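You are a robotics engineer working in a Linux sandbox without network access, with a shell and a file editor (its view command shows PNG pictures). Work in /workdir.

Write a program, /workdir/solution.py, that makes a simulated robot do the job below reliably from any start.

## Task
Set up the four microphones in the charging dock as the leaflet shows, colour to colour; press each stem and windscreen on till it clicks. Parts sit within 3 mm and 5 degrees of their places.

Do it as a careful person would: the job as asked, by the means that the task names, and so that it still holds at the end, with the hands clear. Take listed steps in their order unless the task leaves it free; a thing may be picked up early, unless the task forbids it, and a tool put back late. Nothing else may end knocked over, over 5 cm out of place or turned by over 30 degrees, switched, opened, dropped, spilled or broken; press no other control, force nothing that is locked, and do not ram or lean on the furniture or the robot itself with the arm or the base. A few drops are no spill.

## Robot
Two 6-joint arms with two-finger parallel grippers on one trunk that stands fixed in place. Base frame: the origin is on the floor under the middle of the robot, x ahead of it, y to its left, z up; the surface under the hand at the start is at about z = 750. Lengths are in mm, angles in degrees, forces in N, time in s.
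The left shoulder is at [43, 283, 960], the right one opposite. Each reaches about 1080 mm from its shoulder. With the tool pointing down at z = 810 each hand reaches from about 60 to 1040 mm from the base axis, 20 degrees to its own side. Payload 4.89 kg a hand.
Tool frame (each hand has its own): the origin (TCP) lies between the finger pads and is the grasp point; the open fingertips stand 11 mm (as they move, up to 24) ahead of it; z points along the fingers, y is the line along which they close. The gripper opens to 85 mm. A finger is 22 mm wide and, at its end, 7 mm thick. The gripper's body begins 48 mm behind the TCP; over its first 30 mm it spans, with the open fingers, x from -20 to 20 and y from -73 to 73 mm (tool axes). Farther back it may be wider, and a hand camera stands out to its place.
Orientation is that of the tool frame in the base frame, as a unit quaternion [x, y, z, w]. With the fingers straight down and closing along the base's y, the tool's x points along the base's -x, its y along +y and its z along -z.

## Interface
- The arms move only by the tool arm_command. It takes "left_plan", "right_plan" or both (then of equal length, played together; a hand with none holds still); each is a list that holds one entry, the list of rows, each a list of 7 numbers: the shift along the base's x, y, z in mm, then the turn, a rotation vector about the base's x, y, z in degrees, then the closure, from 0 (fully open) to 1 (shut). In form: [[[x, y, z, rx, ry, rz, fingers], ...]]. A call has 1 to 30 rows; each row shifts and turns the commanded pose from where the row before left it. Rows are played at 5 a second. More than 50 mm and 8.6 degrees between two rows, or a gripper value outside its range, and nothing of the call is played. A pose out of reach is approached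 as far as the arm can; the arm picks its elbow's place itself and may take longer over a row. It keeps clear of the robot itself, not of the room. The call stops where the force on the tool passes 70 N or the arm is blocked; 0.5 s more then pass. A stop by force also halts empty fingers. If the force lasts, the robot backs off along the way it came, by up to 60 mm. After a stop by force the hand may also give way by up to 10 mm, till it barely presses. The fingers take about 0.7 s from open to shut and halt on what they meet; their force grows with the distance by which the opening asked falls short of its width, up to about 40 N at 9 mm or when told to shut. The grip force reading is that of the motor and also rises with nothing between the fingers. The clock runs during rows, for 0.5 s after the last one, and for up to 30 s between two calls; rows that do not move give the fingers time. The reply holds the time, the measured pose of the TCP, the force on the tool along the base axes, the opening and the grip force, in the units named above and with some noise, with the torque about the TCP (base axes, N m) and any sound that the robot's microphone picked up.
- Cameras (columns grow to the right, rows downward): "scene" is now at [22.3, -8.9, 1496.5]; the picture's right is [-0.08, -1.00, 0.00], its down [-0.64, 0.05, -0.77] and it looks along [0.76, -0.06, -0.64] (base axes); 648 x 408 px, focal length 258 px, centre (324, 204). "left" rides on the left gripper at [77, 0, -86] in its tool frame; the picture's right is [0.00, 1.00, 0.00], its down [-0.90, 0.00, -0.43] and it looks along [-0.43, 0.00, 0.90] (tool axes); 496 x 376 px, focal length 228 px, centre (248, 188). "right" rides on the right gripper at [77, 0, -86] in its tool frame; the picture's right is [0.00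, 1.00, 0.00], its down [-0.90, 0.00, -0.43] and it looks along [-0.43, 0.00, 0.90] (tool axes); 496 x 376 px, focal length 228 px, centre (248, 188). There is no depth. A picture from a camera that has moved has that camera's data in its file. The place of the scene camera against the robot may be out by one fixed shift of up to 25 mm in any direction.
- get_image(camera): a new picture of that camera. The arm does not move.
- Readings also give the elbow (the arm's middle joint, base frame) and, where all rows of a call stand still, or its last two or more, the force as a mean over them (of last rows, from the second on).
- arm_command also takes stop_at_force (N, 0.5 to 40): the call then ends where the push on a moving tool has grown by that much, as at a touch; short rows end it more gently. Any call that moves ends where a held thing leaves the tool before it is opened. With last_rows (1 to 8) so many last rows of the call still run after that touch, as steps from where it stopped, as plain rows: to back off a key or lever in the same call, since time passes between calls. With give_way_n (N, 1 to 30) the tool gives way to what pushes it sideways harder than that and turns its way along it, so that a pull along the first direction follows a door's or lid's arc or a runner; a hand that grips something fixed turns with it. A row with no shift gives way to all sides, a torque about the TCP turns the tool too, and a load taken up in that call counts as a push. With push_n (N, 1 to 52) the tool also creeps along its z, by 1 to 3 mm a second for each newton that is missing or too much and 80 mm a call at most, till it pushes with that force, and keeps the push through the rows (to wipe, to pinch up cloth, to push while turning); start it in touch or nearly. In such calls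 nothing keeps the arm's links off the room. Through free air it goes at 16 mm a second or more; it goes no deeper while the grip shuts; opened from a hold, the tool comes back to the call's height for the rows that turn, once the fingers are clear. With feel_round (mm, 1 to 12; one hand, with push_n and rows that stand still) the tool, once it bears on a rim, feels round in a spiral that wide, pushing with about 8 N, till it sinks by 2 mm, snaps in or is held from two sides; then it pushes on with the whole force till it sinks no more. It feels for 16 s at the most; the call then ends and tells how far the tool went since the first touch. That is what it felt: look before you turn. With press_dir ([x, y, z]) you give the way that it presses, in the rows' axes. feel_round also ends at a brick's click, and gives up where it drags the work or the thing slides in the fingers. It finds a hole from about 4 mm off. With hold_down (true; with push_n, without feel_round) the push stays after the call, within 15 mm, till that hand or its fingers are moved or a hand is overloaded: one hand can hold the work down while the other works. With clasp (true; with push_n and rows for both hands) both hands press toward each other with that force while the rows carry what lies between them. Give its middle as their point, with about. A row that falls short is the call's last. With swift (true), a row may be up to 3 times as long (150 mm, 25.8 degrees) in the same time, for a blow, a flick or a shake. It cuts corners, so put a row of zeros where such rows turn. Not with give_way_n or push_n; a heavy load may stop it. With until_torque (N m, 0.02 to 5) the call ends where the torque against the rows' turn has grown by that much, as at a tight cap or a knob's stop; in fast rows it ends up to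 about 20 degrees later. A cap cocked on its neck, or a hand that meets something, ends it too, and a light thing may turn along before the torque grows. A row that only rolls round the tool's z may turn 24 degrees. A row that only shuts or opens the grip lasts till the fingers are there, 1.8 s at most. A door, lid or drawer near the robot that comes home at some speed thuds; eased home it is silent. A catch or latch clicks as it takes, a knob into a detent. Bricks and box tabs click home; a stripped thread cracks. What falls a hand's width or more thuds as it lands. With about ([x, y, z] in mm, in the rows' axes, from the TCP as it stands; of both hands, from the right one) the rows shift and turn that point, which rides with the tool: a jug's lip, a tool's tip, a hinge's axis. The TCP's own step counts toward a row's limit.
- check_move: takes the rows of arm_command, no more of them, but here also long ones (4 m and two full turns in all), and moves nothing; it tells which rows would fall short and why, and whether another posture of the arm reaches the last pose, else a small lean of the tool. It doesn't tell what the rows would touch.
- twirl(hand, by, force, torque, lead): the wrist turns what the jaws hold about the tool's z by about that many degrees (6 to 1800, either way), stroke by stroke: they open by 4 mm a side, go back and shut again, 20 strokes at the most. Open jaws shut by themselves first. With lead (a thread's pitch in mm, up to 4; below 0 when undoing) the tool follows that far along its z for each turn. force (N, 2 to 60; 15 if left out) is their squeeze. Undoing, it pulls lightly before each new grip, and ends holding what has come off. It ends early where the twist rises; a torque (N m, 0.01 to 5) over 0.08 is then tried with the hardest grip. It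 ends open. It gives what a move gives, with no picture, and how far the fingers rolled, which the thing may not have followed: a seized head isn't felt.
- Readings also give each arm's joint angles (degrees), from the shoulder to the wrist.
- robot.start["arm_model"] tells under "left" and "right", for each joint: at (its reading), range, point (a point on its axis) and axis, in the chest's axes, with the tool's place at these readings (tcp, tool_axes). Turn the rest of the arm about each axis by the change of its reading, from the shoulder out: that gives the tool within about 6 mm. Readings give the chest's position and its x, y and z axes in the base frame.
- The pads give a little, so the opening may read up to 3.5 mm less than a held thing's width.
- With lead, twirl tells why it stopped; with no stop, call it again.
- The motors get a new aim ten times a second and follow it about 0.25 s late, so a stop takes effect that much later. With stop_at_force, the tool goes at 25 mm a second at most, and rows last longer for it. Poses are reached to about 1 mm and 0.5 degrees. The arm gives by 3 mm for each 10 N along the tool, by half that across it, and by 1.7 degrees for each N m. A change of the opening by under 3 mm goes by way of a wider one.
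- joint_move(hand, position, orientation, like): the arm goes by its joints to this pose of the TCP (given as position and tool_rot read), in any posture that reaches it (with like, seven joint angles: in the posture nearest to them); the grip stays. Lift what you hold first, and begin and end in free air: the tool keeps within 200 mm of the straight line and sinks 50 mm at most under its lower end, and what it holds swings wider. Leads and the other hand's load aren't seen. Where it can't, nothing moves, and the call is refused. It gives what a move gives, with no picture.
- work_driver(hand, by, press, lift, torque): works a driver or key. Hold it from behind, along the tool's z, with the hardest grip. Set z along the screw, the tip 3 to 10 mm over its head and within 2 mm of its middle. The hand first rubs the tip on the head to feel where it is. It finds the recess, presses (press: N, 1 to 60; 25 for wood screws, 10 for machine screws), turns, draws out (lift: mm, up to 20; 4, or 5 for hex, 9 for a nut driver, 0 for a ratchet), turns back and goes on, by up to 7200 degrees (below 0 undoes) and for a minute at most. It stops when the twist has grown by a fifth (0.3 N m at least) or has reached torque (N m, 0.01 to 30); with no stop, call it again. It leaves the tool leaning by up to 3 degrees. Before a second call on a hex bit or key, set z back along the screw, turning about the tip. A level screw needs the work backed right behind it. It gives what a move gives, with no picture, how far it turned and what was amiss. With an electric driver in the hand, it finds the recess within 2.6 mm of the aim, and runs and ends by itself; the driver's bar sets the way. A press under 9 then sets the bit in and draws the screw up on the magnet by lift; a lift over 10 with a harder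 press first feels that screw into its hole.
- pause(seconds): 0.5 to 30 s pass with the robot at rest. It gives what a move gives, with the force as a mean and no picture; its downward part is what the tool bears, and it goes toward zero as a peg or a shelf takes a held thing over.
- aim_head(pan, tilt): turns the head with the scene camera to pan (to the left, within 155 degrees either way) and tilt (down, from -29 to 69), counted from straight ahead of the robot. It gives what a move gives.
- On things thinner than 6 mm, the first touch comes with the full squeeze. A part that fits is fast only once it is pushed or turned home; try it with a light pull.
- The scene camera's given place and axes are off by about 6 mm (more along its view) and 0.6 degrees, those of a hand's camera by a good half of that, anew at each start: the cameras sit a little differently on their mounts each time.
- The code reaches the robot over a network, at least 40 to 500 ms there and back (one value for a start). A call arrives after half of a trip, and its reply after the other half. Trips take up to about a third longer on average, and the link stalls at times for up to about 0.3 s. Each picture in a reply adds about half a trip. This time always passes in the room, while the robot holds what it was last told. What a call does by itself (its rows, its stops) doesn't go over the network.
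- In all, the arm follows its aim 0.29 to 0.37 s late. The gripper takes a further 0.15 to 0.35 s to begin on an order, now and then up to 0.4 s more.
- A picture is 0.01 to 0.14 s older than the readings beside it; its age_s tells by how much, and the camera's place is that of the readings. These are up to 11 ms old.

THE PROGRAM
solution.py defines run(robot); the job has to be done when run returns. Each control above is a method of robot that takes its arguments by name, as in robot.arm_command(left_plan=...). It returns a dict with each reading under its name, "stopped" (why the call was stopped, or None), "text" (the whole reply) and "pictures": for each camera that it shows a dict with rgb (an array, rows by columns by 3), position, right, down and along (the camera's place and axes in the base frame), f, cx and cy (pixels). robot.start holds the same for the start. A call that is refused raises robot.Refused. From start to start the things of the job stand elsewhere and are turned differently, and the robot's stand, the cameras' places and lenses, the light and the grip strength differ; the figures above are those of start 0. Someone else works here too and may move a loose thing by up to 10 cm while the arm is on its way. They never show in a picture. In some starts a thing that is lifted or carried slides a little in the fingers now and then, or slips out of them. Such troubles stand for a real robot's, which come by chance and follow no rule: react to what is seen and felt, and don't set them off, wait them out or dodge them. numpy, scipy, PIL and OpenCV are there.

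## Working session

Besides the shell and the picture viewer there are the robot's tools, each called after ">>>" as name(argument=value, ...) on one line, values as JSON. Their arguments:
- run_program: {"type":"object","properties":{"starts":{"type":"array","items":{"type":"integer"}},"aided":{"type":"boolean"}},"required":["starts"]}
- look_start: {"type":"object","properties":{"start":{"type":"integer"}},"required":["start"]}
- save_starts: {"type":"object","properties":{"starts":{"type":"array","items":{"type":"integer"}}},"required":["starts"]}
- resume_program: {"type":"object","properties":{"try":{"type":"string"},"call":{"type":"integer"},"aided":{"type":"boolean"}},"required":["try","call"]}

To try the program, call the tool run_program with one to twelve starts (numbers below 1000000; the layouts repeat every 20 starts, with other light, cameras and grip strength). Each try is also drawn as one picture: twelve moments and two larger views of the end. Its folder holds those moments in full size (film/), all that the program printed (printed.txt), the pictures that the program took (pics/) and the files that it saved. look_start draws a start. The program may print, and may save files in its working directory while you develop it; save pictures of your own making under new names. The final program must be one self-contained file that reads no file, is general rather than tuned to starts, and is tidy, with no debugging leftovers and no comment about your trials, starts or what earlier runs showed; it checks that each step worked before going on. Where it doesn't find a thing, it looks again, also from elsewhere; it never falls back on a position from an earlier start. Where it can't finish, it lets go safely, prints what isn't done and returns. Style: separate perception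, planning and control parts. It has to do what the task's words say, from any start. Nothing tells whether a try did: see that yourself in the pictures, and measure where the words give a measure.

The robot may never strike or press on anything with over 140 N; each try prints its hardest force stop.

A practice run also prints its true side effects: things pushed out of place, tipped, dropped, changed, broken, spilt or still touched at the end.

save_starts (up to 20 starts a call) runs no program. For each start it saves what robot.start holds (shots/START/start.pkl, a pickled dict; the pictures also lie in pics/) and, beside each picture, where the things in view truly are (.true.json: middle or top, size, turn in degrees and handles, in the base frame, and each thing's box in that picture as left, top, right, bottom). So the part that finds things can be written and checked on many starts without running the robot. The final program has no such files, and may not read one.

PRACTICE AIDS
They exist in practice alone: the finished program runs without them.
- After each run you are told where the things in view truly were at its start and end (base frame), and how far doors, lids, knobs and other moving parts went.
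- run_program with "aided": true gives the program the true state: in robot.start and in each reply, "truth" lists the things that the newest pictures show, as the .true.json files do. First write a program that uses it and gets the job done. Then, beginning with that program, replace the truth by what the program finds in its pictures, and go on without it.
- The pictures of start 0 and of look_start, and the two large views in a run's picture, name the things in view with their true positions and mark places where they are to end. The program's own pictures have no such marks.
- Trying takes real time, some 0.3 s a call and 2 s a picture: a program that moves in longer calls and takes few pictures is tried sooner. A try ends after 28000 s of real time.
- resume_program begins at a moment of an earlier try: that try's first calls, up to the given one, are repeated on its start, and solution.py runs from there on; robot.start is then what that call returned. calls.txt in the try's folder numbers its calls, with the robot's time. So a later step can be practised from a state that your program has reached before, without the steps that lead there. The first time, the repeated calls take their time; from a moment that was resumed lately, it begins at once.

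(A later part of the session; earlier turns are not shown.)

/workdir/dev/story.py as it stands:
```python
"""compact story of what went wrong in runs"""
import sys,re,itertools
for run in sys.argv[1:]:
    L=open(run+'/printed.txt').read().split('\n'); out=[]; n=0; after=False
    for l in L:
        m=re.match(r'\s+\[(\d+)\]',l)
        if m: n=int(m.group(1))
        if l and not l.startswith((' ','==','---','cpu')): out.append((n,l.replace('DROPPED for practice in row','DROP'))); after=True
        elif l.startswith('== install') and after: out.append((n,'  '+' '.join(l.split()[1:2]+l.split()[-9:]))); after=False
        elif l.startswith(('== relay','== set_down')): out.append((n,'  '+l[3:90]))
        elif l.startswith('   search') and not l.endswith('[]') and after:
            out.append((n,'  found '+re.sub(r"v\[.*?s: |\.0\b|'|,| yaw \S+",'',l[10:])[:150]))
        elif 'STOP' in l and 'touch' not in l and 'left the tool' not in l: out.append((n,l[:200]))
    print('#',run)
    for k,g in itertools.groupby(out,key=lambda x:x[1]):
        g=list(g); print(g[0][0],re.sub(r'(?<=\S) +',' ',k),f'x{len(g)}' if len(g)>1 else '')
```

```bash
cd /workdir && ls runs/023_start66 | head; cat dev/debug.py; cat dev/drop.py; sed -n 495,510p runs/023_start66/calls.txt | cut -c1-420
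```

```text
calls.txt
f013_dock_None.pkl
f024_dock_None.pkl
f044_base_yellow.pkl
f050_base_yellow.pkl
f050_dock_None.pkl
f058_base_yellow.pkl
f061_base_green.pkl
f089_base_green.pkl
f096_base_green.pkl


# ---- development wrapper ----
import pickle as _pk, time as _tm
_run, _fit, _View = run, fit, View
_N = {'pic': 0, 'fit': 0, 'truth': None, 'call': 0}
class _Spy:
    def __init__(s, r): s.r = r; s.start = r.start; s.Refused = r.Refused
    def __getattr__(s, name):
        f = getattr(s.r, name)
        def g(**kw):
            o = f(**kw); _N['call'] += 1
            if o.get('truth'): _N['truth'] = o['truth']
            if name == 'get_image':
                _N['pic'] += 1; o['pictures'][kw['camera']]['n'] = _N['call']
                return o
            h = 'left' if 'left_plan' in kw else 'right'
            h = kw.get('hand', h)
            rows = np.array(kw.get(h + '_plan', [[[0] * 7]])[0])
            extra = [l for l in o['text'].split('\n') if not l.startswith(('time', 'left_', 'right_', 'chest', 'head', 'left joints', 'right joints', 'stopped', 'heard'))]
            print(f"   [{_N['call']}] t{o.get('time')} {h[0]} {len(rows)}r d{rows[:, :3].sum(0).round(1)}", {k: v for k, v in kw.items() if 'plan' not in k} or '',
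                  'at', o.get(h + '_position'), 'F', o.get(h + '_force'), 'w', o.get(h + '_grip_width'), o.get(h + '_grasp_force'), ('STOP ' + o['stopped'].split('; the commanded')[0].replace('the force on the tool changed by as much as was asked', 'touch')) if o['stopped'] else '', extra or '',
                  ('HEARD', o['heard']) if o.get('heard') else '')
            return o
        return g
class View(_View):
    def __init__(s, picture, camera, opening):
        super().__init__(picture, camera, opening)
        s.n = picture.get('n', 0); s.raw = picture['rgb']
        _pk.dump(dict(picture=picture, stated=camera.stated, mount=camera.mount, opening=opening, truth=_N['truth']), open(f'v{s.n:03d}.pkl', 'wb'))
def _near(thing, pose):
    if not _N['truth'] or thing.kind == 'dock': return ''
    c = apply(pose, PART_BOXES[thing.kind][0])
    T = [t for t in _N['truth'] if thing.kind in t['name']]
    if not T: return ''
    t = min(T, key=lambda t: np.linalg.norm(c - t['centre']))
    return f"truth {t['centre']} yaw {t['yaw']} tilt {t['tilt']} err {(c - t['centre']).round(1)}"
def fit(thing, views, others=(), doubt=UPRIGHT, reaches=NARROW, frame=None, calibrate=False):
    kw = dict(doubt=doubt, reaches=reaches, frame=frame, calibrate=calibrate)
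    r = _fit(thing, views, others, **kw)
    if _N.get('quiet'): return r
    if (r.support > 0.45 or len(others)) and (len(views) < 2 or calibrate or (r.support < 0.7 and r.count > 150 and doubt is STEADY)):
        print(f"   fit {thing} v{[v.n for v in views]} s{r.support:.2f} n{r.count} at {r.pose[:3, 3].round(1)} yaw {yaw_of(r.pose):.1f} tilt {tilt_of(r.pose):.1f} moved {(r.pose - thing.pose)[:3, 3].round(1)}", _near(thing, r.pose), 'pred', _near(thing, thing.pose).split('err')[-1])
    if kw.get('calibrate'):
        d = inverse(views[0].camera.stated) @ views[0].camera.mount
        print('   mount', d[:3, 3].round(2), Rotation.from_matrix(d[:3, :3]).as_rotvec(degrees=True).round(2), 'in tool', views[0].camera.mount[:3, 3].round(2))
    if len(others) and len(views) < 2 or kw.get('calibrate'):
        _pk.dump(dict(kind=thing.kind, colour=thing.colour, start=thing.pose, pose=r.pose, views=[v.n for v in views], mount=views[0].camera.mount, kw=kw,
                  others=[(o.kind, o.colour, o.pose) for o in others if o.pieces is not thing.pieces and o.kind != 'tray']), open(f"f{views[-1].n:03d}_{thing.kind}_{thing.colour}{'_w' if reaches is WIDE else ''}.pkl", 'wb'))
    return r
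_search = search
def search(kind, colour, views, *a):
    _N['quiet'] = True; t = _tm.process_time()
    F = _search(kind, colour, views, *a); _N['quiet'] = False
    print(f"   search {kind} {colour} v{[v.n for v in views]} {_tm.process_time() - t:.1f}s:", [f"{p.pose[:3, 3].round(1)} y{yaw_of(p.pose):.0f} t{tilt_of(p.pose):.0f} {_near(p, p.pose)}" for p in F])
    return F
_held = find_held
def find_held(part, view, others):
    _N['quiet'] = True; r = _held(part, view, others); _N['quiet'] = False
    print(f"   fit held {part} v[{view.n}]", r and f"s{r.support:.2f} n{r.count} at {r.pose[:3, 3].round(1)} tilt {tilt_of(r.pose):.1f} moved {(r.pose - part.pose)[:3, 3].round(1)} {_near(part, r.pose)}", 'pred', _near(part, part.pose).split('err')[-1])
    _pk.dump(dict(kind=part.kind, colour=part.colour, start=part.pose, pose=r.pose if r else part.pose, views=[view.n], mount=view.camera.mount, kw=dict(frame=1),
                  others=[(o.kind, o.colour, o.pose) for o in others if o.pieces is not part.pieces and o.kind != 'tray']), open(f"f{view.n:03d}_{part.kind}_{part.colour}.pkl", 'wb'))
    return r
def _loud(name):
    f = getattr(Job, name)
    def g(s, *a):
        d = [f"{x.hand} h{x.grip.hold.height} w{x.grip.hold.width} lean {np.degrees(np.arcsin(-x.grip.pose[0, 2] if abs(x.grip.pose[0, 2]) > abs(x.grip.pose[1, 2]) else x.grip.pose[1, 2])):.0f} short {x.grip.short:.1f} tw{x.grip.hold.twist} m{x.merit:.1f}" if isinstance(x, Transfer) else x.name if isinstance(x, Hand) else (x[:3, 3] if x.ndim == 2 else x).round() if isinstance(x, np.ndarray) else str(x) for x in a]
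        print('==', name, *d)
        _pk.dump((s.scene.dock and s.scene.dock.pose, s.scene.colours, s.scene.leaflet, [(t.pose, [p.corners for p in t.pieces]) for t in s.scene.trays], [(p.kind, p.colour, p.pose, p.done) for p in s.scene.parts], {n: (h.camera.stated, h.camera.mount) for n, h in s.hands.items()}), open(f"s{_N['call']:03d}.pkl", 'wb'))
        return f(s, *a)
    setattr(Job, name, g)
for _n in ('install', 'relay', 'recover', 'sweep', 'set_down'): _loud(_n)
def _timed(f):
    def g(*a):
        t = _tm.process_time(); r = f(*a)
        if r is None or _tm.process_time() - t > 5: print('   plan', f.__name__, a[2], r is not None, round(_tm.process_time() - t, 1), 's')
        return r
    return g
plan_install, plan_relay = _timed(plan_install), _timed(plan_relay)
def run(robot):
    t = _tm.process_time()
    try:
        _run(_Spy(robot))
    finally:
        print('cpu', round(_tm.process_time() - t, 1)); print("-" * 1)
import traceback as _tb
def _traced(name):
    f = getattr(Job, name)
    def g(s, *a):
        try: return f(s, *a)
        except Trouble: raise
        except Exception: print(_tb.format_exc()); raise
    setattr(Job, name, g)
for _n in ('survey', 'assemble', 'finish'): _traced(_n)

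# ---- practice only: let parts fall on their way ----
_follow, _install, _D = Hand.follow, Job.install, {'seen': set(), 'arm': False}
DROP_P = {'base': 0.4, 'battery': 0.5, 'stem': 0.5, 'windscreen': 0.5}
def _inst(s, part, colour, transfer):
    if 'rng' not in _D: _D['rng'] = np.random.default_rng(int(s.scene.dock.pose[0, 3] * 1e4) % 100000)
    _D['arm'] = (part.kind, colour) not in _D['seen'] and _D['rng'].random() < DROP_P[part.kind]
    _D['seen'].add((part.kind, colour))
    return _install(s, part, colour, transfer)
Job.install = _inst
def _fol(s, tools, rest=2):
    if not (_D['arm'] and s.load is not None and rest == 2): return _follow(s, tools, rest)
    _D['arm'] = False
    rows = rows_through([s.pose, *tools]) + [STILL] * 4; k = int(_D['rng'].integers(0, min(len(rows) - 5, 25)))
    rows = [[*map(float, r), 1.0 if i < k else 1 - (s.opening + 12) / 85] for i, r in enumerate(rows[:k + 4])]
    load, s.load = s.load, None
    s.read(s.robot.arm_command(**{s.name + '_plan': [rows]})); load.pose = s.pose @ s.in_hand
    s.play([STILL] * 3)
    raise Trouble(f'DROPPED for practice in row {k} of {len(tools)}')
Hand.follow = _fol
495 1107.4 s arm_command
496 1107.6 s get_image
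497 1110.7 s arm_command
498 1110.9 s get_image
499 1114.4 s arm_command
500 1114.6 s get_image
501 1119.6 s arm_command
502 1123.2 s arm_command
503 1123.4 s get_image
504 1125.3 s arm_command
505 1127.5 s arm_command
506 1129.4 s arm_command
507 1131.2 s arm_command
508 1133.1 s arm_command
509 1140.3 s arm_command
510 1142.1 s arm_command
```

```bash
cd /workdir && for s in 1128 1022 1118; do python3 dev/story.py runs/023_start$s; done; cat dev/cut.py
```

```text
# runs/023_start1128
69 yellow base: DROP 11 of 18 
78   found base yellow [[ 797.6 -154.9 771.6] y27 t0 truth [797 -155 789] tilt 0 err [ 0.6 0.1 -0.4]] 
86   install right h25 w50 lean 0 short 0.0 tw0.0 m8.9 
132 blue base: DROP 6 of 18 
141   found base blue [[643.2 -51.6 749.7] y45 t0 truth [643 -51 767] tilt 0 err [ 0.2 -0.6 -0.3]] 
149   install left h25 w50 lean 0 short 0.0 tw0.0 m8.8 
193 battery: DROP 1 of 23 
201   found battery None [[638. 196.8 757.7] y176 t90 truth [617 196 757] tilt 90 err [1. 0.1 0.7]] 
211   install right h27 w36 lean -60 short 10.5 tw0.0 m-0.8 
240 battery: DROP 2 of 18 
249   found battery None [[719.8 146.4 783.3] y-121 t87 truth [705 160 783] tilt 81 err [0.6 0.5 1.5]] 
259   install left h34 w36 lean -15 short 0.0 tw0.0 m6.5 
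306   relay battery [586. 0. 758.] left h20 w40 lean 65 short 0.0 tw0 m4.2 
316 battery: the fingers did not get hold of it 
325   found battery None [[724.1 128.7 780.4] y102 t82 truth [715 146 781] tilt 81 err [0.5 0.5 2.3]] 
334   relay green windscreen [606. 0. 751.] left h27 w28 lean -15 short 0.0 tw0 m7.6 
346   set_down left [606. 0. 751.] 
360   relay battery [586. -90. 768.] left h20 w40 lean 45 short 0.0 tw0 m2.6 
370   set_down left [586. -90. 768.] 
386   install right h34 w14 lean 35 short 4.8 tw0.0 m2.8 
432 yellow stem: DROP 10 of 13 
441   found stem yellow [[ 788.6 -154.6 792.2] y-150 t103 truth [874 -156 773] tilt 102 err [1. 0.4 0. ]] 
449   relay yellow stem [447. -90. 758.] right h100 w7.4 lean -90 short 0.0 tw0 m7.6 
458   set_down right [447. -90. 758.] 
476   install left h165 w11.2 lean -70 short 0.0 tw0.0 m0.3 
493 yellow stem: the yellow base is no longer where it was 
506   found stem yellow [[446.3 -90.3 758.2] y92 t90 truth [534 -90 758] tilt 90 err [ 0.8 -0.1 0.2]] 
522   found stem yellow [[446.2 -90.4 758. ] y-90 t90 truth [534 -90 758] tilt 90 err [ 0.7 -0.3 0. ]] 
522   install left h165 w11.2 lean -60 short 0.0 tw0.0 m1.3 
535 yellow stem: the yellow base is no longer where it was 
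546   found stem yellow [[447.5 -93.3 758.6] y91 t90 truth [535 -92 758] tilt 90 err [ 1. -0.5 0.6]] 
554   install right h165 w11.2 lean 0 short 0.0 tw0.0 m9.0 
620 yellow stem: it slipped out of the fingers 
630   found stem yellow [[ 413.9 -132.1 758.2] y-89 t90 truth [502 -131 758] tilt 90 err [ 0.3 -0. 0.1]] 
638   install left h165 w11.2 lean -55 short 0.0 tw0.0 m1.8 
648 yellow stem: the yellow base is no longer where it was 
657   found stem yellow [[542.4 5.1 758.5] y176 t90 truth [548 93 758] tilt 90 err [0.7 0.4 0.4]] 
666   install left h165 w11.2 lean -50 short 0.0 tw0.0 m1.8 
700 yellow windscreen: DROP 0 of 16 
710   found windscreen yellow [[674.6 145.5 779.4] y-20 t36 truth [673 134 795] tilt 37 err [ 0.8 -0.3 0.6]] 
720   install right h19 w28 lean -30 short 0.0 tw0.0 m4.3 
803 All four microphones are set up. 
803 - 
# runs/023_start1022
87 green base: DROP 16 of 18 
104   found base green [[ 809.1 -122.2 766.7] y0 t7 truth [808 -122 784] tilt 7 err [-0.8 -0.2 -0.5]] 
104   install right h25 w50 lean 0 short 0.0 tw0.0 m9.0 
150 red base: DROP 0 of 20 
159   found base red [[ 841.1 -299.8 770.1] y95 t0 truth [841 -300 787] tilt 0 err [0.1 0.2 0.1]] 
167   install right h25 w50 lean -5 short 0.0 tw0.0 m7.5 
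198 battery: DROP 4 of 23 
207   found battery None [[569.9 187.4 750.8] y-177 t0 truth [570 187 770] tilt 0 err [-0.1 0.4 0.8]] 
217   found windscreen green [[744.1 144.4 769.9] y-96 t0 truth [745 145 790] tilt 0 err [-0.9 -0.6 -0.1]] 
217   install right h34 w36 lean 0 short 0.0 tw0.0 m8.8 
266 battery: DROP 6 of 17 
273   found battery None [[852.4 89.8 794.1] y-61 t90 truth [871 92 793] tilt 90 err [1.3 0.1 1.1]] 
283   install left h34 w36 lean -5 short 0.4 tw0.0 m7.6 
323   relay battery [586. 0. 757.] right h20 w40 lean -50 short 0.0 tw-15 m4.0 
335 battery: the fingers did not get hold of it 
344   found stem red [[748.1 104.7 772.6] y-5 t0 truth [748 105 861] tilt 0 err [ 0. -0.4 0.1]] 
344   found stem blue [[904.9 102.2 772.7] y51 t0 truth [905 102 861] tilt 0 err [-0. 0.2 0.2]] 
344   found battery None [[841.6 93.3 794.5] y6 t90 truth [861 95 793] tilt 90 err [ 0.6 -0.6 1.5]] 
354   relay battery [586. 0. 757.] right h20 w40 lean 45 short 0.0 tw0 m4.2 
364   set_down right [586. 0. 757.] 
381   install right h34 w36 lean -45 short 0.0 tw0.0 m1.8 
394 battery: DROP 12 of 17 
401   found battery None [[802.5 -23.4 814.9] y16 t90 truth [807 -43 814] tilt 90 err [0.9 0.4 0.9]] 
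411   relay battery [606. 0. 750.] right h20 w14 lean 45 short 0.0 tw0 m6.5 
419   set_down right [606. 0. 750.] 
436   install left h34 w36 lean 0 short 0.0 tw0.0 m7.4 
486 green stem: DROP 6 of 11 
503   found stem green [[791.3 -56.5 802.5] y-145 t84 truth [824 -138 812] tilt 84 err [ 0. -0.2 -0.6]] 
503   install right h165 w11.2 lean -30 short 0.0 tw0.0 m4.3 
574 yellow windscreen: DROP 8 of 16 
583   found windscreen yellow [[697.1 -41.6 750.1] y16 t0 truth [698 -41 770] tilt 0 err [-0.9 -0.6 0.1]] 
591   install right h19 w28 lean 0 short 0.0 tw0.0 m9.0 
617 green windscreen: DROP 13 of 15 
626   found windscreen green [[704.3 -64.3 764.1] y143 t90 truth [693 -80 764] tilt 89 err [-0.6 -0.3 0.1]] 
634   install left h19 w28 lean -25 short 0.0 tw0.0 m3.5 
697 All four microphones are set up. 
697 - 
# runs/023_start1118
105 red base: DROP 1 of 19 
114   found base red [[ 824.1 -306.9 769.6] y78 t0 truth [824 -307 787] tilt 0 err [ 0.1 0.1 -0.4]] 
122   install right h25 w50 lean 0 short 0.0 tw0.0 m8.7 
183 battery: DROP 12 of 17 
193   found battery None [[805.5 59. 812.8] y-8 t142 truth [807 72 797] tilt 143 err [-0.3 -0.8 -0. ]] 
201   install left h34 w36 lean -5 short 0.4 tw0.0 m7.7 
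222   relay battery [606. 20. 767.] left h20 w14 lean -30 short 0.0 tw0 m5.9 
233   set_down left [606. 20. 767.] 
265 battery: DROP 2 of 32 
274   found battery None [[634.9 -95.7 756.8] y31 t90 truth [628 -77 757] tilt 90 err [-0.2 0. -0.2]] 
282   install left h34 w36 lean -45 short 0.0 tw0.0 m1.3 
286 battery: it is no longer where it was 
295   found battery None [[570.2 -36.6 756.7] y-113 t90 truth [569 -16 757] tilt 90 err [ 0. -0.7 -0.3]] 
303   install left h34 w36 lean -45 short 0.0 tw0.0 m1.4 
349 battery: the left hand was held up (it fell short) 
361   found battery None [[607.8 -3.2 750.1] y-89 t0 truth [607 -3 770] tilt 0 err [ 0.8 -0.2 0.1]] 
370   install left h34 w36 lean 0 short 0.0 tw0.0 m7.7 
404 yellow stem: DROP 0 of 13 
414   found stem yellow [[857.6 110.1 792.1] y-130 t90 truth [790 168 789] tilt 94 err [-0.2 -1. 3.1]] 
424   install left h165 w11.2 lean -30 short 0.0 tw0.0 m3.9 
457 green stem: DROP 6 of 11 
466   found stem green [[ 764. -162.3 783.6] y-155 t95 truth [852 -158 777] tilt 94 err [ 0.1 -0. -0.6]] 
474   relay green stem [ 606. -178. 757.] right h122 w7.4 lean -90 short 0.0 tw0 m7.2 
484   set_down right [ 606. -178. 757.] 
501   install left h165 w11.2 lean -60 short 0.0 tw0.0 m0.9 
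515 green stem: the green base is no longer where it was 
528   found stem green [[ 606. -178.1 757.3] y-180 t90 truth [606 -89 758] tilt 90 err [-0.1 -0.6 -0.7]] 
536   install left h165 w11.2 lean -50 short 0.0 tw0.0 m1.8 
581 red stem: DROP 3 of 6 
612   found stem red [[788.8 55.7 798.6] y-82 t95 truth [787 145 790] tilt 94 err [ 0.1 -1.1 1.6]] 
612   install left h165 w11.2 lean -20 short 0.0 tw0.0 m3.9 
643 yellow windscreen: DROP 8 of 16 
652   found windscreen yellow [[700.7 70.7 763.1] y-3 t90 truth [699 51 764] tilt 90 err [ 0.5 -0.3 -0.9]] 
661   install left h19 w28 lean -55 short 0.0 tw0.0 m1.3 
728 red windscreen: DROP 0 of 15 
735   found windscreen red [[877.9 126.5 784.7] y26 t90 truth [868 145 784] tilt 90 err [ 1.3 -0.5 0.7]] 
745   relay red windscreen [586. 0. 763.] left h8 w28 lean -75 short 0.0 tw0 m7.1 
755   set_down left [586. 0. 763.] 
770   install left h19 w28 lean -60 short 0.0 tw0.0 m2.1 
818 All four microphones are set up. 
818 - 
"""cut.py run first last : the log between two calls, shortened"""
import sys,re
run,a,b=sys.argv[1],int(sys.argv[2]),int(sys.argv[3]); n=0
for l in open(run+'/printed.txt'):
    m=re.match(r'\s+\[(\d+)\]',l)
    if m: n=int(m.group(1))
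    if a<=n<=b and not l.startswith('---'):
        l=re.sub(r"\{'stop_at_force': (\d+)\}",r'f\1',l); l=re.sub(r'STOP stopped in (row \d+) \(\w+ hand\)',r'STOP \1',l); l=re.sub(r'\.0\b','',l); l=re.sub(r'\[ +','[',l); l=re.sub(r' +',' ',l); l=l.replace(', ',' ')
        l=re.sub(r' t\d+(\.\d)? ',' ',l,count=1) if m else l
        print(l.rstrip()[:int(sys.argv[4]) if len(sys.argv)>4 else 220])
```

```bash
cd /workdir && python3 dev/cut.py runs/023_start66 499 508 260; echo ...; python3 dev/cut.py runs/023_start66 523 532 260; echo ...; python3 dev/cut.py runs/023_start66 547 558 260; echo ...;  python3 dev/cut.py runs/023_start66 659 670 260; echo ...; python3 dev/cut.py runs/023_start66 767 780 260
```

```text
 [499] r 13r d[124. 26.1 44.7] at [790.6 -29.5 990.8] F [-0.1 -0.8 0] w 84.9 0.1
== install blue stem blue right h165 w11.2 lean -55 short 0 tw0 m0.7
 [501] r 3r d[0. 0. 0.] at [790.6 -29.5 990.8] F [0.5 0 0.8] w 30.1 0.1
 [502] r 14r d[134.6 -83.1 -168.6] at [926 -111.9 821.7] F [-0.2 -0.2 0.6] w 30.1 0
 fit blue stem v[503] s0.94 n262 at [932.5 68. 758.4] yaw 178.1 tilt 90 moved [-2.5 0.3 0.1] truth [929 -21 755] yaw -4 tilt 93 err [0.3 0.5 3.4] pred [-0. 0.4 3.2]
 [504] r 5r d[2.7 -0.9 -19.2] {'stop_at_force': 8} at [928.3 -112.4 801.9] F [0.3 0.3 -0.1] w 30.1 0.1
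 [505] r 7r d[0. 0. -21.5] {'stop_at_force': 8} at [928.3 -113.4 781] F [0.4 -0.1 0.2] w 30.1 0.2
 [506] r 3r d[0. 0. 0.] at [928.3 -113.4 781.1] F [0.9 0 0.2] w 0 30.4
 [507] r 3r d[0. 0. 0.] at [928.3 -113.4 781.1] F [0.3 -0.7 0.3] w 30.2 0.2
blue stem: the fingers did not get hold of it
== recover blue stem
 [508] r 6r d[0. 0. 42.] at [928.5 -113.4 823.2] F [0.1 0.6 -0.2] w 30.2 0.1
== sweep [929. -20. 758.]
...
 [523] r 9r d[-25.3 52.8 -13.8] at [761.3 -22.2 984.6] F [-0.3 -0.6 -0.7] w 85.7 0.1
== install blue stem blue right h165 w11.2 lean -50 short 0 tw0 m0.8
 [525] r 3r d[0. 0. 0.] at [761.3 -22.2 984.6] F [-0.2 0.5 0.2] w 29.8 0
 [526] r 15r d[160.6 -92.5 -163.8] at [922.2 -116.7 820.8] F [0.1 0.5 -0.2] w 29.8 0.1
 fit blue stem v[527] s0.97 n246 at [933.1 67.8 758.5] yaw -2.7 tilt 89.9 moved [-0.4 0.4 0.2] truth [929 -21 755] yaw -4 tilt 93 err [0.1 0.4 3.6] pred [-0. -0.1 3.2]
 [528] r 5r d[-0. 1.9 -19.6] {'stop_at_force': 8} at [922.3 -114 800.7] F [-1.3 0.3 -0.8] w 29.8 0.1
 [529] r 7r d[0. 0. -21.5] {'stop_at_force': 8} at [921.7 -113.4 779.2] F [-0.4 -0.4 0.4] w 29.8 0.1
 [530] r 3r d[0. 0. 0.] at [921.7 -113.5 779.3] F [0 -0.3 -0.8] w 0.2 28 STOP row 3: the held thing left the tool
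 [531] r 3r d[0. 0. 0.] at [921.7 -113.5 779.3] F [0.7 -0.8 1.2] w 29.9 0.1
blue stem: the fingers did not get hold of it
== recover blue stem
 [532] r 6r d[0. 0. 42.] at [920.7 -113.6 821.6] F [0.5 -0.6 -0.4] w 29.9 0.1
== sweep [929. -21. 759.]
...
 [547] r 12r d[109.7 -36.6 44.8] at [812.6 -28.3 990.6] F [-0.5 0.2 -0.1] w 85.1 0.1
 fit blue battery v[542 544 546 548] s0.66 n384 at [837.1 -49.2 771.3] yaw -0.1 tilt 0.2 moved [-0.2 -0.6 -0.7] truth [837 -49 790] yaw -90 tilt 0 err [0.1 -0.2 1.3] pred [0.4 0.4 2. ]
== install blue stem blue right h165 w11.2 lean 50 short 0 tw0 m-1.1
 [549] r 3r d[0. 0. 0.] at [812.5 -28.3 990.7] F [0 0.2 0.3] w 29.9 0
 [550] r 30r d[112.8 -84.9 -170.2] at [925.2 -113.4 822] F [-0.7 -0.4 0.3] w 29.9 0.2
 [551] r 1r d[0. 0. 0.] at [925.2 -113.4 822.1] F [0.3 -0.3 -1.1] w 29.9 0
 fit blue stem v[552] s0.65 n134 at [923.7 67.6 758.1] yaw -179 tilt 90.1 moved [-0.3 -1.5 0.1] truth [926 -19 755] yaw -1 tilt 93 err [0.3 -1.8 3. ] pred [-0.1 -0.3 3. ]
 fit blue stem v[552] s0.82 n141 at [923.8 60.5 758.1] yaw -178.8 tilt 90.1 moved [-0.1 -8.6 0. ] truth [926 -19 755] yaw -1 tilt 93 err [0.5 -8.9 3. ] pred [-0.1 -0.3 3. ]
 [553] r 6r d[0.8 -8.4 -21. ] {'stop_at_force': 8} at [926.1 -120.5 800.6] F [1.2 0.5 0.2] w 29.9 0.1
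 [554] r 2r d[0.4 -1.1 -0.2] {'stop_at_force': 8} at [927 -121.8 800.7] F [-0.7 -1.1 -0.3] w 29.9 0.1
 [555] r 7r d[0. 0. -22.3] {'stop_at_force': 8} at [927 -122.4 777.8] F [-0.8 -0.1 -0.5] w 29.9 0
 [556] r 3r d[0. 0. 0.] at [926.8 -122.2 777.1] F [-0.1 -0.9 0.2] w 0 28.4
 [557] r 3r d[0. 0. 0.] at [926.9 -122.2 777.4] F [0 -0.3 0.6] w 30 0
blue stem: the fingers did not get hold of it
== recover blue stem
 [558] r 6r d[0. 0. 42.] at [925.9 -123.3 819.9] F [0.1 -0.4 0.1] w 30 0
== sweep [926. -28. 758.]
...
 [659] r 13r d[123.1 25.8 44. ] at [790.8 -28.8 989.6] F [-0.7 0.7 -0.1] w 85.2 0.1
 plan plan_install blue stem False 0.6 s
 plan plan_relay blue stem True 11.8 s
== relay blue stem [606. -88. 758.] left h70 w7.4 lean 80 short 0 tw-15 m4.7
 [661] r 18r d[-310.9 -451.7 101.2] at [480.7 -481.7 1090.9] F [-0.4 -0.3 -0.5] w 85.2 0.1
 [662] l 3r d[0. 0. 0.] at [481.4 478.6 1091.9] F [0.8 -0.2 -0.7] w 30.2 0.1
 [663] l 24r d[441.3 -474.8 -270.5] at [921.9 4.5 820.2] F [0.1 -0.2 0.1] w 30.2 0.1
 fit blue stem v[664] s0.91 n263 at [924.3 71.7 758.2] yaw -178.9 tilt 90 moved [0.1 2.5 0.1] truth [926 -19 755] yaw -1 tilt 93 err [-0.2 2.2 3.2] pred [-0.1 -0.3 3.1]
 [665] l 5r d[-0. 2.3 -18.4] {'stop_at_force': 8} at [922 6.6 802.5] F [-0.3 0.8 0.6] w 30.2 0.1
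 [666] l 2r d[0.5 -0.2 -0.8] {'stop_at_force': 8} at [923 6.2 801.4] F [-0.3 -0.8 -0.6] w 30.2 0.1
 [667] l 7r d[0. 0. -21.9] {'stop_at_force': 8} at [923.2 6.5 779.1] F [-1.4 -0.5 -0.2] w 30.2 0.1
 [668] l 3r d[0. 0. 0.] at [924.1 6.7 781.2] F [2.3 -1 3.1] w 8.1 36.7
 [669] l 7r d[0. 0. 52.] at [923.5 6.5 788.4] F [0.5 -0.2 0] w 0 27 STOP row 4: the held thing left the tool
blue stem: it slipped out of the fingers
== recover blue stem
 [670] l 6r d[0. 0. 42.] at [923.5 6.4 831.1] F [0 0.1 -0.1] w 0 26.8
== sweep [921. -16. 768.]
...
 [767] r 10r d[-62.2 60. -14.2] at [561.6 61 983.5] F [-0.2 0.1 0.1] w 85 0
== install blue stem blue left h165 w11.2 lean -35 short 0 tw0 m3
 [769] r 18r d[-81.6 -541.5 107.8] at [479.7 -481 1092.5] F [-0.2 -0.9 0.3] w 85 0.2
 [770] l 3r d[0. 0. 0.] at [480.8 480.2 1090.4] F [0.1 0.3 -0.6] w 30.4 0
 [771] l 18r d[125.1 -382.2 -272.8] at [603.8 97.6 817.7] F [-0.3 0.1 -0.4] w 30.4 0
 fit blue stem v[772] s0.98 n222 at [606.4 -86.6 760. ] yaw 16.5 tilt 89.9 moved [0.5 2.5 -0. ] truth [605 1 758] yaw 1 tilt 90 err [0.1 0.9 2.2] pred [1. -1.6 2.1]
 [773] l 6r d[-0.9 4.1 -20.3] {'stop_at_force': 8} at [605.4 101 796.1] F [0.3 -0.1 0.5] w 30.4 0
 [774] l 2r d[-1.5 -0.4 1.3] {'stop_at_force': 8} at [603.3 100 798.3] F [0.4 -0.6 0] w 30.4 0
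 [775] l 2r d[0.2 0.4 -0.4] {'stop_at_force': 8} at [603.3 100.1 798.3] F [0.2 -0.2 -0.8] w 30.4 0
 [776] l 7r d[0. 0. -22.5] {'stop_at_force': 8} at [603.3 100.6 775.6] F [-0.2 0.2 0] w 30.4 0.1
 [777] l 3r d[0. 0. 0.] at [603.3 100.6 775.6] F [0 -0.3 0.7] w 10.9 36.7
 [778] l 7r d[0. 0. 52.] at [603.2 101.7 826.8] F [0.3 0.5 -0.3] w 10.9 36.5
 [779] l 24r d[186.3 -149.9 184.5] at [789.5 -48 1011.6] F [-0.5 0.2 -0.4] w 10.8 37
 fit held blue stem v[780] None pred [-22.6 -0.6 -2.3]
blue stem: it cannot be made out between the fingers
== recover blue stem
```

```bash
cd /workdir && python3 dev/cut.py runs/023_start66 888 900 260; echo ...; python3 dev/cut.py runs/023_start66 917 930 260; echo ...; python3 dev/cut.py runs/023_start66 946 957 260; echo ...;  python3 dev/cut.py runs/023_start66 973 984 260; echo ...; python3 dev/cut.py runs/023_start66 1000 1024 260
```

```text
 [889] r 18r d[-312. -451.8 100.2] at [479 -480.9 1091.2] F [0.2 1.3 -0.1] w 85.3 0.1
 [890] l 3r d[0. 0. 0.] at [478.3 480.8 1090.7] F [0.4 -0.6 0.9] w 29.5 0
 [891] l 18r d[126. -381.6 -272.2] at [605.3 98.9 819.4] F [-0.5 0.1 0.1] w 29.5 0.1
 fit blue stem v[892] s0.94 n229 at [605.3 -85.3 761.5] yaw -116.1 tilt 90.7 moved [0.2 1.5 -0. ] truth [605 2 758] yaw 1 tilt 90 err [-0.3 1.2 2.5] pred [-0.3 -0.2 2.4]
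 [893] l 6r d[-1.8 2.4 -21. ] {'stop_at_force': 8} at [603.5 101.4 798] F [0.2 -0.1 0.4] w 29.5 0.1
 [894] l 2r d[0.4 -0.6 0.5] {'stop_at_force': 8} at [604.4 101.4 798.2] F [-0.8 0.7 0.3] w 29.5 0.1
 [895] l 2r d[-0.3 -0.6 0.4] {'stop_at_force': 8} at [603.2 100.2 798.8] F [0.7 0.3 0.1] w 29.5 0
 [896] l 2r d[0.7 0.3 -0.1] {'stop_at_force': 8} at [604.5 101.2 798.1] F [0.3 -0.3 0.3] w 29.5 0.1
 [897] l 7r d[0. 0. -21.5] {'stop_at_force': 8} at [603.7 100.3 777.6] F [0.5 -0.1 0.1] w 29.5 0.1
 [898] l 3r d[0. 0. 0.] at [603.7 100.3 777.6] F [-0.3 -0.3 -0.1] w 0 29.4
 [899] l 3r d[0. 0. 0.] at [603.7 100.3 777.6] F [0.3 0 1.1] w 29.7 0
blue stem: the fingers did not get hold of it
== recover blue stem
 [900] l 6r d[0. 0. 42.] at [604.1 100.4 818.8] F [-0.7 -0.2 0.5] w 29.7 0.1
== sweep [605. 3. 760.]
...
 [917] r 9r d[-34.2 63.9 13.1] at [752.1 -11.4 1010.4] F [-1.3 0.2 -0.5] w 85.3 0
 plan plan_install blue stem True 6.1 s
== install blue stem blue left h165 w11.2 lean -50 short 0 tw0 m1.8
 [919] r 18r d[-271.9 -469. 80.6] at [479 -481.7 1091] F [-0.5 -0.7 -0.4] w 85.3 0
 [920] l 3r d[0. 0. 0.] at [478.9 481.3 1092.1] F [0.3 -0.2 0.3] w 29.5 0
 [921] l 17r d[123.5 -395.3 -270.8] at [604.2 82.8 820] F [0.3 0.2 0.3] w 29.5 0
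 fit blue stem v[922] s0.93 n253 at [607.8 -95.9 758.8] yaw -178.9 tilt 89.9 moved [-0.9 0.4 0.1] truth [605 -7 758] yaw 2 tilt 90 err [0.6 -0.4 0.9] pred [1.3 -0.8 0.7]
 [923] l 5r d[-2.9 4.2 -18.8] {'stop_at_force': 8} at [600.3 88 802.3] F [-0.2 0.4 0.1] w 29.5 0.2
 [924] l 2r d[1.3 -1.3 -0.6] {'stop_at_force': 8} at [601.1 86.6 801.3] F [0.5 -0.2 0.4] w 29.5 0
 [925] l 2r d[0.6 -0.2 0.2] {'stop_at_force': 8} at [601.2 87.7 802.4] F [-0.3 0.1 0.2] w 29.5 0.1
 [926] l 2r d[0.6 -1.1 -0.6] {'stop_at_force': 8} at [602.3 86.3 801.2] F [0 0.1 -0.8] w 29.5 0.1
 [927] l 7r d[0. 0. -21.6] {'stop_at_force': 8} at [602.4 86.6 780.6] F [0.6 0.3 -0.1] w 29.5 0
 [928] l 3r d[0. 0. 0.] at [602.4 86.6 780.8] F [0.4 1 0.5] w 0 30.3
 [929] l 3r d[0. 0. 0.] at [602.4 86.7 780.8] F [0.2 0.4 -0.9] w 30.1 0
blue stem: the fingers did not get hold of it
== recover blue stem
 [930] l 6r d[0. 0. 42.] at [603.2 86.7 822.4] F [0.3 -0.9 0.2] w 30.1 0
== sweep [606. -7. 759.]
...
 [946] r 13r d[108.6 -37.3 44.5] at [809 -27.1 989.7] F [-0.2 0.4 0.9] w 85.3 0
 fit blue battery v[941 943 945 947] s0.64 n372 at [837.1 -49.5 771.3] yaw -0.3 tilt 0.2 moved [-0.2 -0.9 -0.7] truth [837 -49 790] yaw -90 tilt 0 err [0.1 -0.5 1.3] pred [0.4 0.4 2. ]
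 plan plan_install blue stem True 5.2 s
== install blue stem blue left h165 w11.2 lean -60 short 0 tw0 m0.9
 [948] r 18r d[-329.3 -453.6 101.3] at [480 -481.6 1091.3] F [0.5 0.1 0.4] w 85.3 0.1
 [949] l 17r d[133.3 -405.5 -266.6] at [612.1 76 824] F [-0.4 0.4 -0.7] w 30.1 0
 fit blue stem v[950] s0.89 n276 at [611.5 -103.7 757.9] yaw 178.1 tilt 89.9 moved [-0.8 0.1 0.2] truth [613 -15 758] yaw -1 tilt 90 err [0.6 -0.3 0. ] pred [1.1 -0.3 -0.4]
 [951] l 6r d[0.2 -0.7 -21. ] {'stop_at_force': 8} at [612.6 74 804] F [-0.6 0.3 0] w 30.1 0
 [952] l 2r d[0.3 0.6 -0.5] {'stop_at_force': 8} at [613.6 74.6 802.1] F [0.2 0.3 0.6] w 30.1 0
 [953] l 2r d[-0.5 0.1 1. ] {'stop_at_force': 8} at [612.6 74.7 803.2] F [-0.6 -0.7 -0.1] w 30.1 0.1
 [954] l 7r d[0. 0. -21.9] {'stop_at_force': 8} at [612.2 74.8 781.3] F [1.1 -0.2 -0.8] w 30.1 0
 [955] l 3r d[0. 0. 0.] at [612.1 74.8 781.3] F [-0.3 0.6 -0.7] w 0.1 29.3 STOP row 2: the held thing left the tool
 [956] l 3r d[0. 0. 0.] at [612.1 74.8 781.3] F [0.1 0.1 0.2] w 30.2 0.1
blue stem: the fingers did not get hold of it
== recover blue stem
 [957] l 6r d[0. 0. 42.] at [612.3 75 822.8] F [0.2 -1 -1] w 30.2 0.1
== sweep [614. -15. 758.]
...
 [973] r 15r d[123. 26.2 44.2] at [791.9 -29.1 990.9] F [-0.2 -0.4 -0.7] w 85.3 0.1
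 fit red battery v[968 970 972 974] s0.67 n259 at [835.7 25.5 771.2] yaw -1 tilt 0.1 moved [0.3 -0.3 -0.4] truth [836 26 790] yaw 90 tilt 0 err [-0.3 -0.5 1.2] pred [-0.5 -0.3 1.6]
== install blue stem blue left h165 w11.2 lean -60 short 0 tw0 m0.9
 [975] r 18r d[-311.9 -451.8 99.8] at [479.8 -479 1089.8] F [0.8 -0.4 1] w 85.3 0
 [976] l 17r d[150. -415.7 -269.7] at [629.5 63.4 821.9] F [0.2 0.2 -1.2] w 30.2 0.1
 fit blue stem v[977] s0.93 n280 at [608.5 -112.3 758.1] yaw 173.8 tilt 89.9 moved [-1.3 0.3 0.2] truth [617 -24 758] yaw -6 tilt 90 err [-0.2 -0.2 0.3] pred [0.6 -0.4 -0.1]
 [978] l 5r d[-2. 2.3 -18.4] {'stop_at_force': 8} at [627.1 66.1 802.5] F [0.3 0 -0.4] w 30.2 0
 [979] l 2r d[0.7 -0.8 0.9] {'stop_at_force': 8} at [628.2 66 803.5] F [0.1 0.4 -0.4] w 30.2 0.2
 [980] l 2r d[-0.2 -0.7 0.1] {'stop_at_force': 8} at [628.2 64.9 803.4] F [0.8 -0.3 -0.8] w 30.2 0
 [981] l 7r d[0. 0. -21.8] {'stop_at_force': 8} at [628.2 64.7 782.4] F [-1.2 0.4 -0.3] w 30.2 0.1
 [982] l 3r d[0. 0. 0.] at [628.2 64.7 782.4] F [0.3 0.1 0.3] w 10.6 37
 [983] l 7r d[0. 0. 52.] at [627.8 64.8 788.4] F [-0.3 -0.5 1.3] w 0.3 29.3 STOP row 3: the held thing left the tool
blue stem: it slipped out of the fingers
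== recover blue stem
 [984] l 6r d[0. 0. 42.] at [628.1 64.6 829.8] F [-0.4 -1 -0.5] w 0.3 29.5
== sweep [617. -24. 764.]
...
 [1000] r 9r d[-36.5 62.3 14.7] at [751.6 -12.8 1010.8] F [-0.1 0.4 -0.3] w 85.3 0
== install blue stem blue left h165 w11.2 lean -55 short 0 tw0 m1.2
 [1002] r 18r d[-271.5 -467.8 80.1] at [480.5 -481.1 1090.3] F [-0.5 0.3 1] w 85.3 0
 [1003] l 3r d[0. 0. 0.] at [479.3 480.6 1092.2] F [-0.4 -0.3 0.3] w 29.8 0
 [1004] l 17r d[143.1 -423.7 -270.5] at [624 56.9 818.5] F [0 -0.1 -0.5] w 29.8 0.1
 fit blue stem v[1005] s0.94 n267 at [615.2 -123.5 757.9] yaw 178.1 tilt 89.9 moved [-1.1 0.1 0.2] truth [618 -34 758] yaw -2 tilt 90 err [-0.2 -1. 0.1] pred [0.4 -1.1 -0.3]
 [1006] l 5r d[-2.1 0.8 -16.3] {'stop_at_force': 8} at [621 57.4 803.7] F [0.5 0.2 0.1] w 29.8 0
 [1007] l 2r d[1.1 -0.4 -1.2] {'stop_at_force': 8} at [622.8 57.1 802.6] F [-0.4 -0.2 0.2] w 29.8 0.1
 [1008] l 2r d[-0.4 -0.2 -0.3] {'stop_at_force': 8} at [622.8 57.1 802.6] F [-1.2 -0.1 0.2] w 29.8 0
 [1009] l 2r d[-0.4 -0.2 -0.3] {'stop_at_force': 8} at [622 57.1 802.7] F [0.4 -0.6 0.8] w 29.8 0
 [1010] l 7r d[0. 0. -22.5] {'stop_at_force': 8} at [621.8 55.8 780.4] F [-0.1 -0.6 -0.2] w 29.8 0.1
 [1011] l 3r d[0. 0. 0.] at [621.8 55.8 780.5] F [0.2 0.5 0.5] w 11.4 37
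 [1012] l 7r d[0. 0. 52.] at [620.5 57.2 831.6] F [-0.6 -0.3 -0.1] w 11.4 37.2
 [1013] l 26r d[162. -105.1 172. ] at [783.1 -47.8 1003.3] F [-0.3 0.4 0] w 11.4 36.6
 fit held blue stem v[1014] s0.91 n275 at [805.4 -48.5 825.6] tilt 0.4 moved [-0.6 0.2 1.3] truth [806 -48 913] yaw -30 tilt 0 err [-0.3 -0. 1.1] pred [0.2 -0.6 -0.2]
 fit blue base v[1014] s0.93 n30 at [806.1 -49.2 764. ] yaw 0.1 tilt 0.2 moved [-1.2 -0.6 -0. ] truth [807 -49 779] yaw -90 tilt 0 err [-0.9 -0.2 2. ] pred [0.3 0.5 2.1]
 [1015] l 6r d[-2.6 -1.6 -24.6] {'stop_at_force': 8} at [781.4 -50.4 979.7] F [0.3 0.2 0.9] w 11.4 36.5
 [1016] l 2r d[0.5 0.1 -0.4] {'stop_at_force': 8} at [781.4 -50.4 979.6] F [0.4 -0.4 -0.3] w 11.4 36.8
 [1017] l 2r d[0.5 0.1 -0.3] {'stop_at_force': 8} at [782.2 -49.6 979.3] F [-0.2 -0.8 0.5] w 11.4 37
 [1018] l 2r d[-0.1 -0.6 -0.1] {'stop_at_force': 8} at [781.4 -50.7 977.9] F [0.2 -0.1 0.6] w 11.4 37.1
 [1019] l 9r d[0. 0. -20.1] f6 at [780.9 -49.8 960.9] F [0.1 0.2 0.6] w 11.4 37.3 STOP row 9: touch ('HEARD' 'snap')
 [1020] l 3r d[0. 0. 0.] at [780.9 -49.8 960.9] F [0 -0.5 1] w 22.4 0
 [1021] l 6r d[0. 0. 42.] at [781.5 -49.4 1002.6] F [-0.5 -0.2 -0.9] w 22.4 0.1
 fit blue stem v[1022] s0.91 n224 at [800.7 -48.4 784. ] yaw 15.1 tilt 0.2 moved [-2.2 0.7 -0.1] truth [804 -49 871] yaw -30 tilt 0 err [-3. 0.5 1.5] pred [-0.7 -0.2 1.5]
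== install blue windscreen blue left h19 w28 lean -10 short 0 tw0 m7.8
 [1023] l 3r d[0. 0. 0.] at [781.5 -49.3 1002.6] F [0.2 0.2 0.2] w 40.4 0.2
 [1024] l 19r d[76.5 207. -158.1] at [858.1 158.4 843.6] F [-0.2 0.3 0.1] w 40.4 0.1
 fit blue windscreen v[1025] s0.97 n111 at [859.6 156.1 771.1] yaw 141.6 tilt 0 moved [1.4 0.5 -0.1] truth [859 157 790] yaw -85 tilt 0 err [0.6 -0.9 1.1] pred [-0.7 -1.4 1.2]
```

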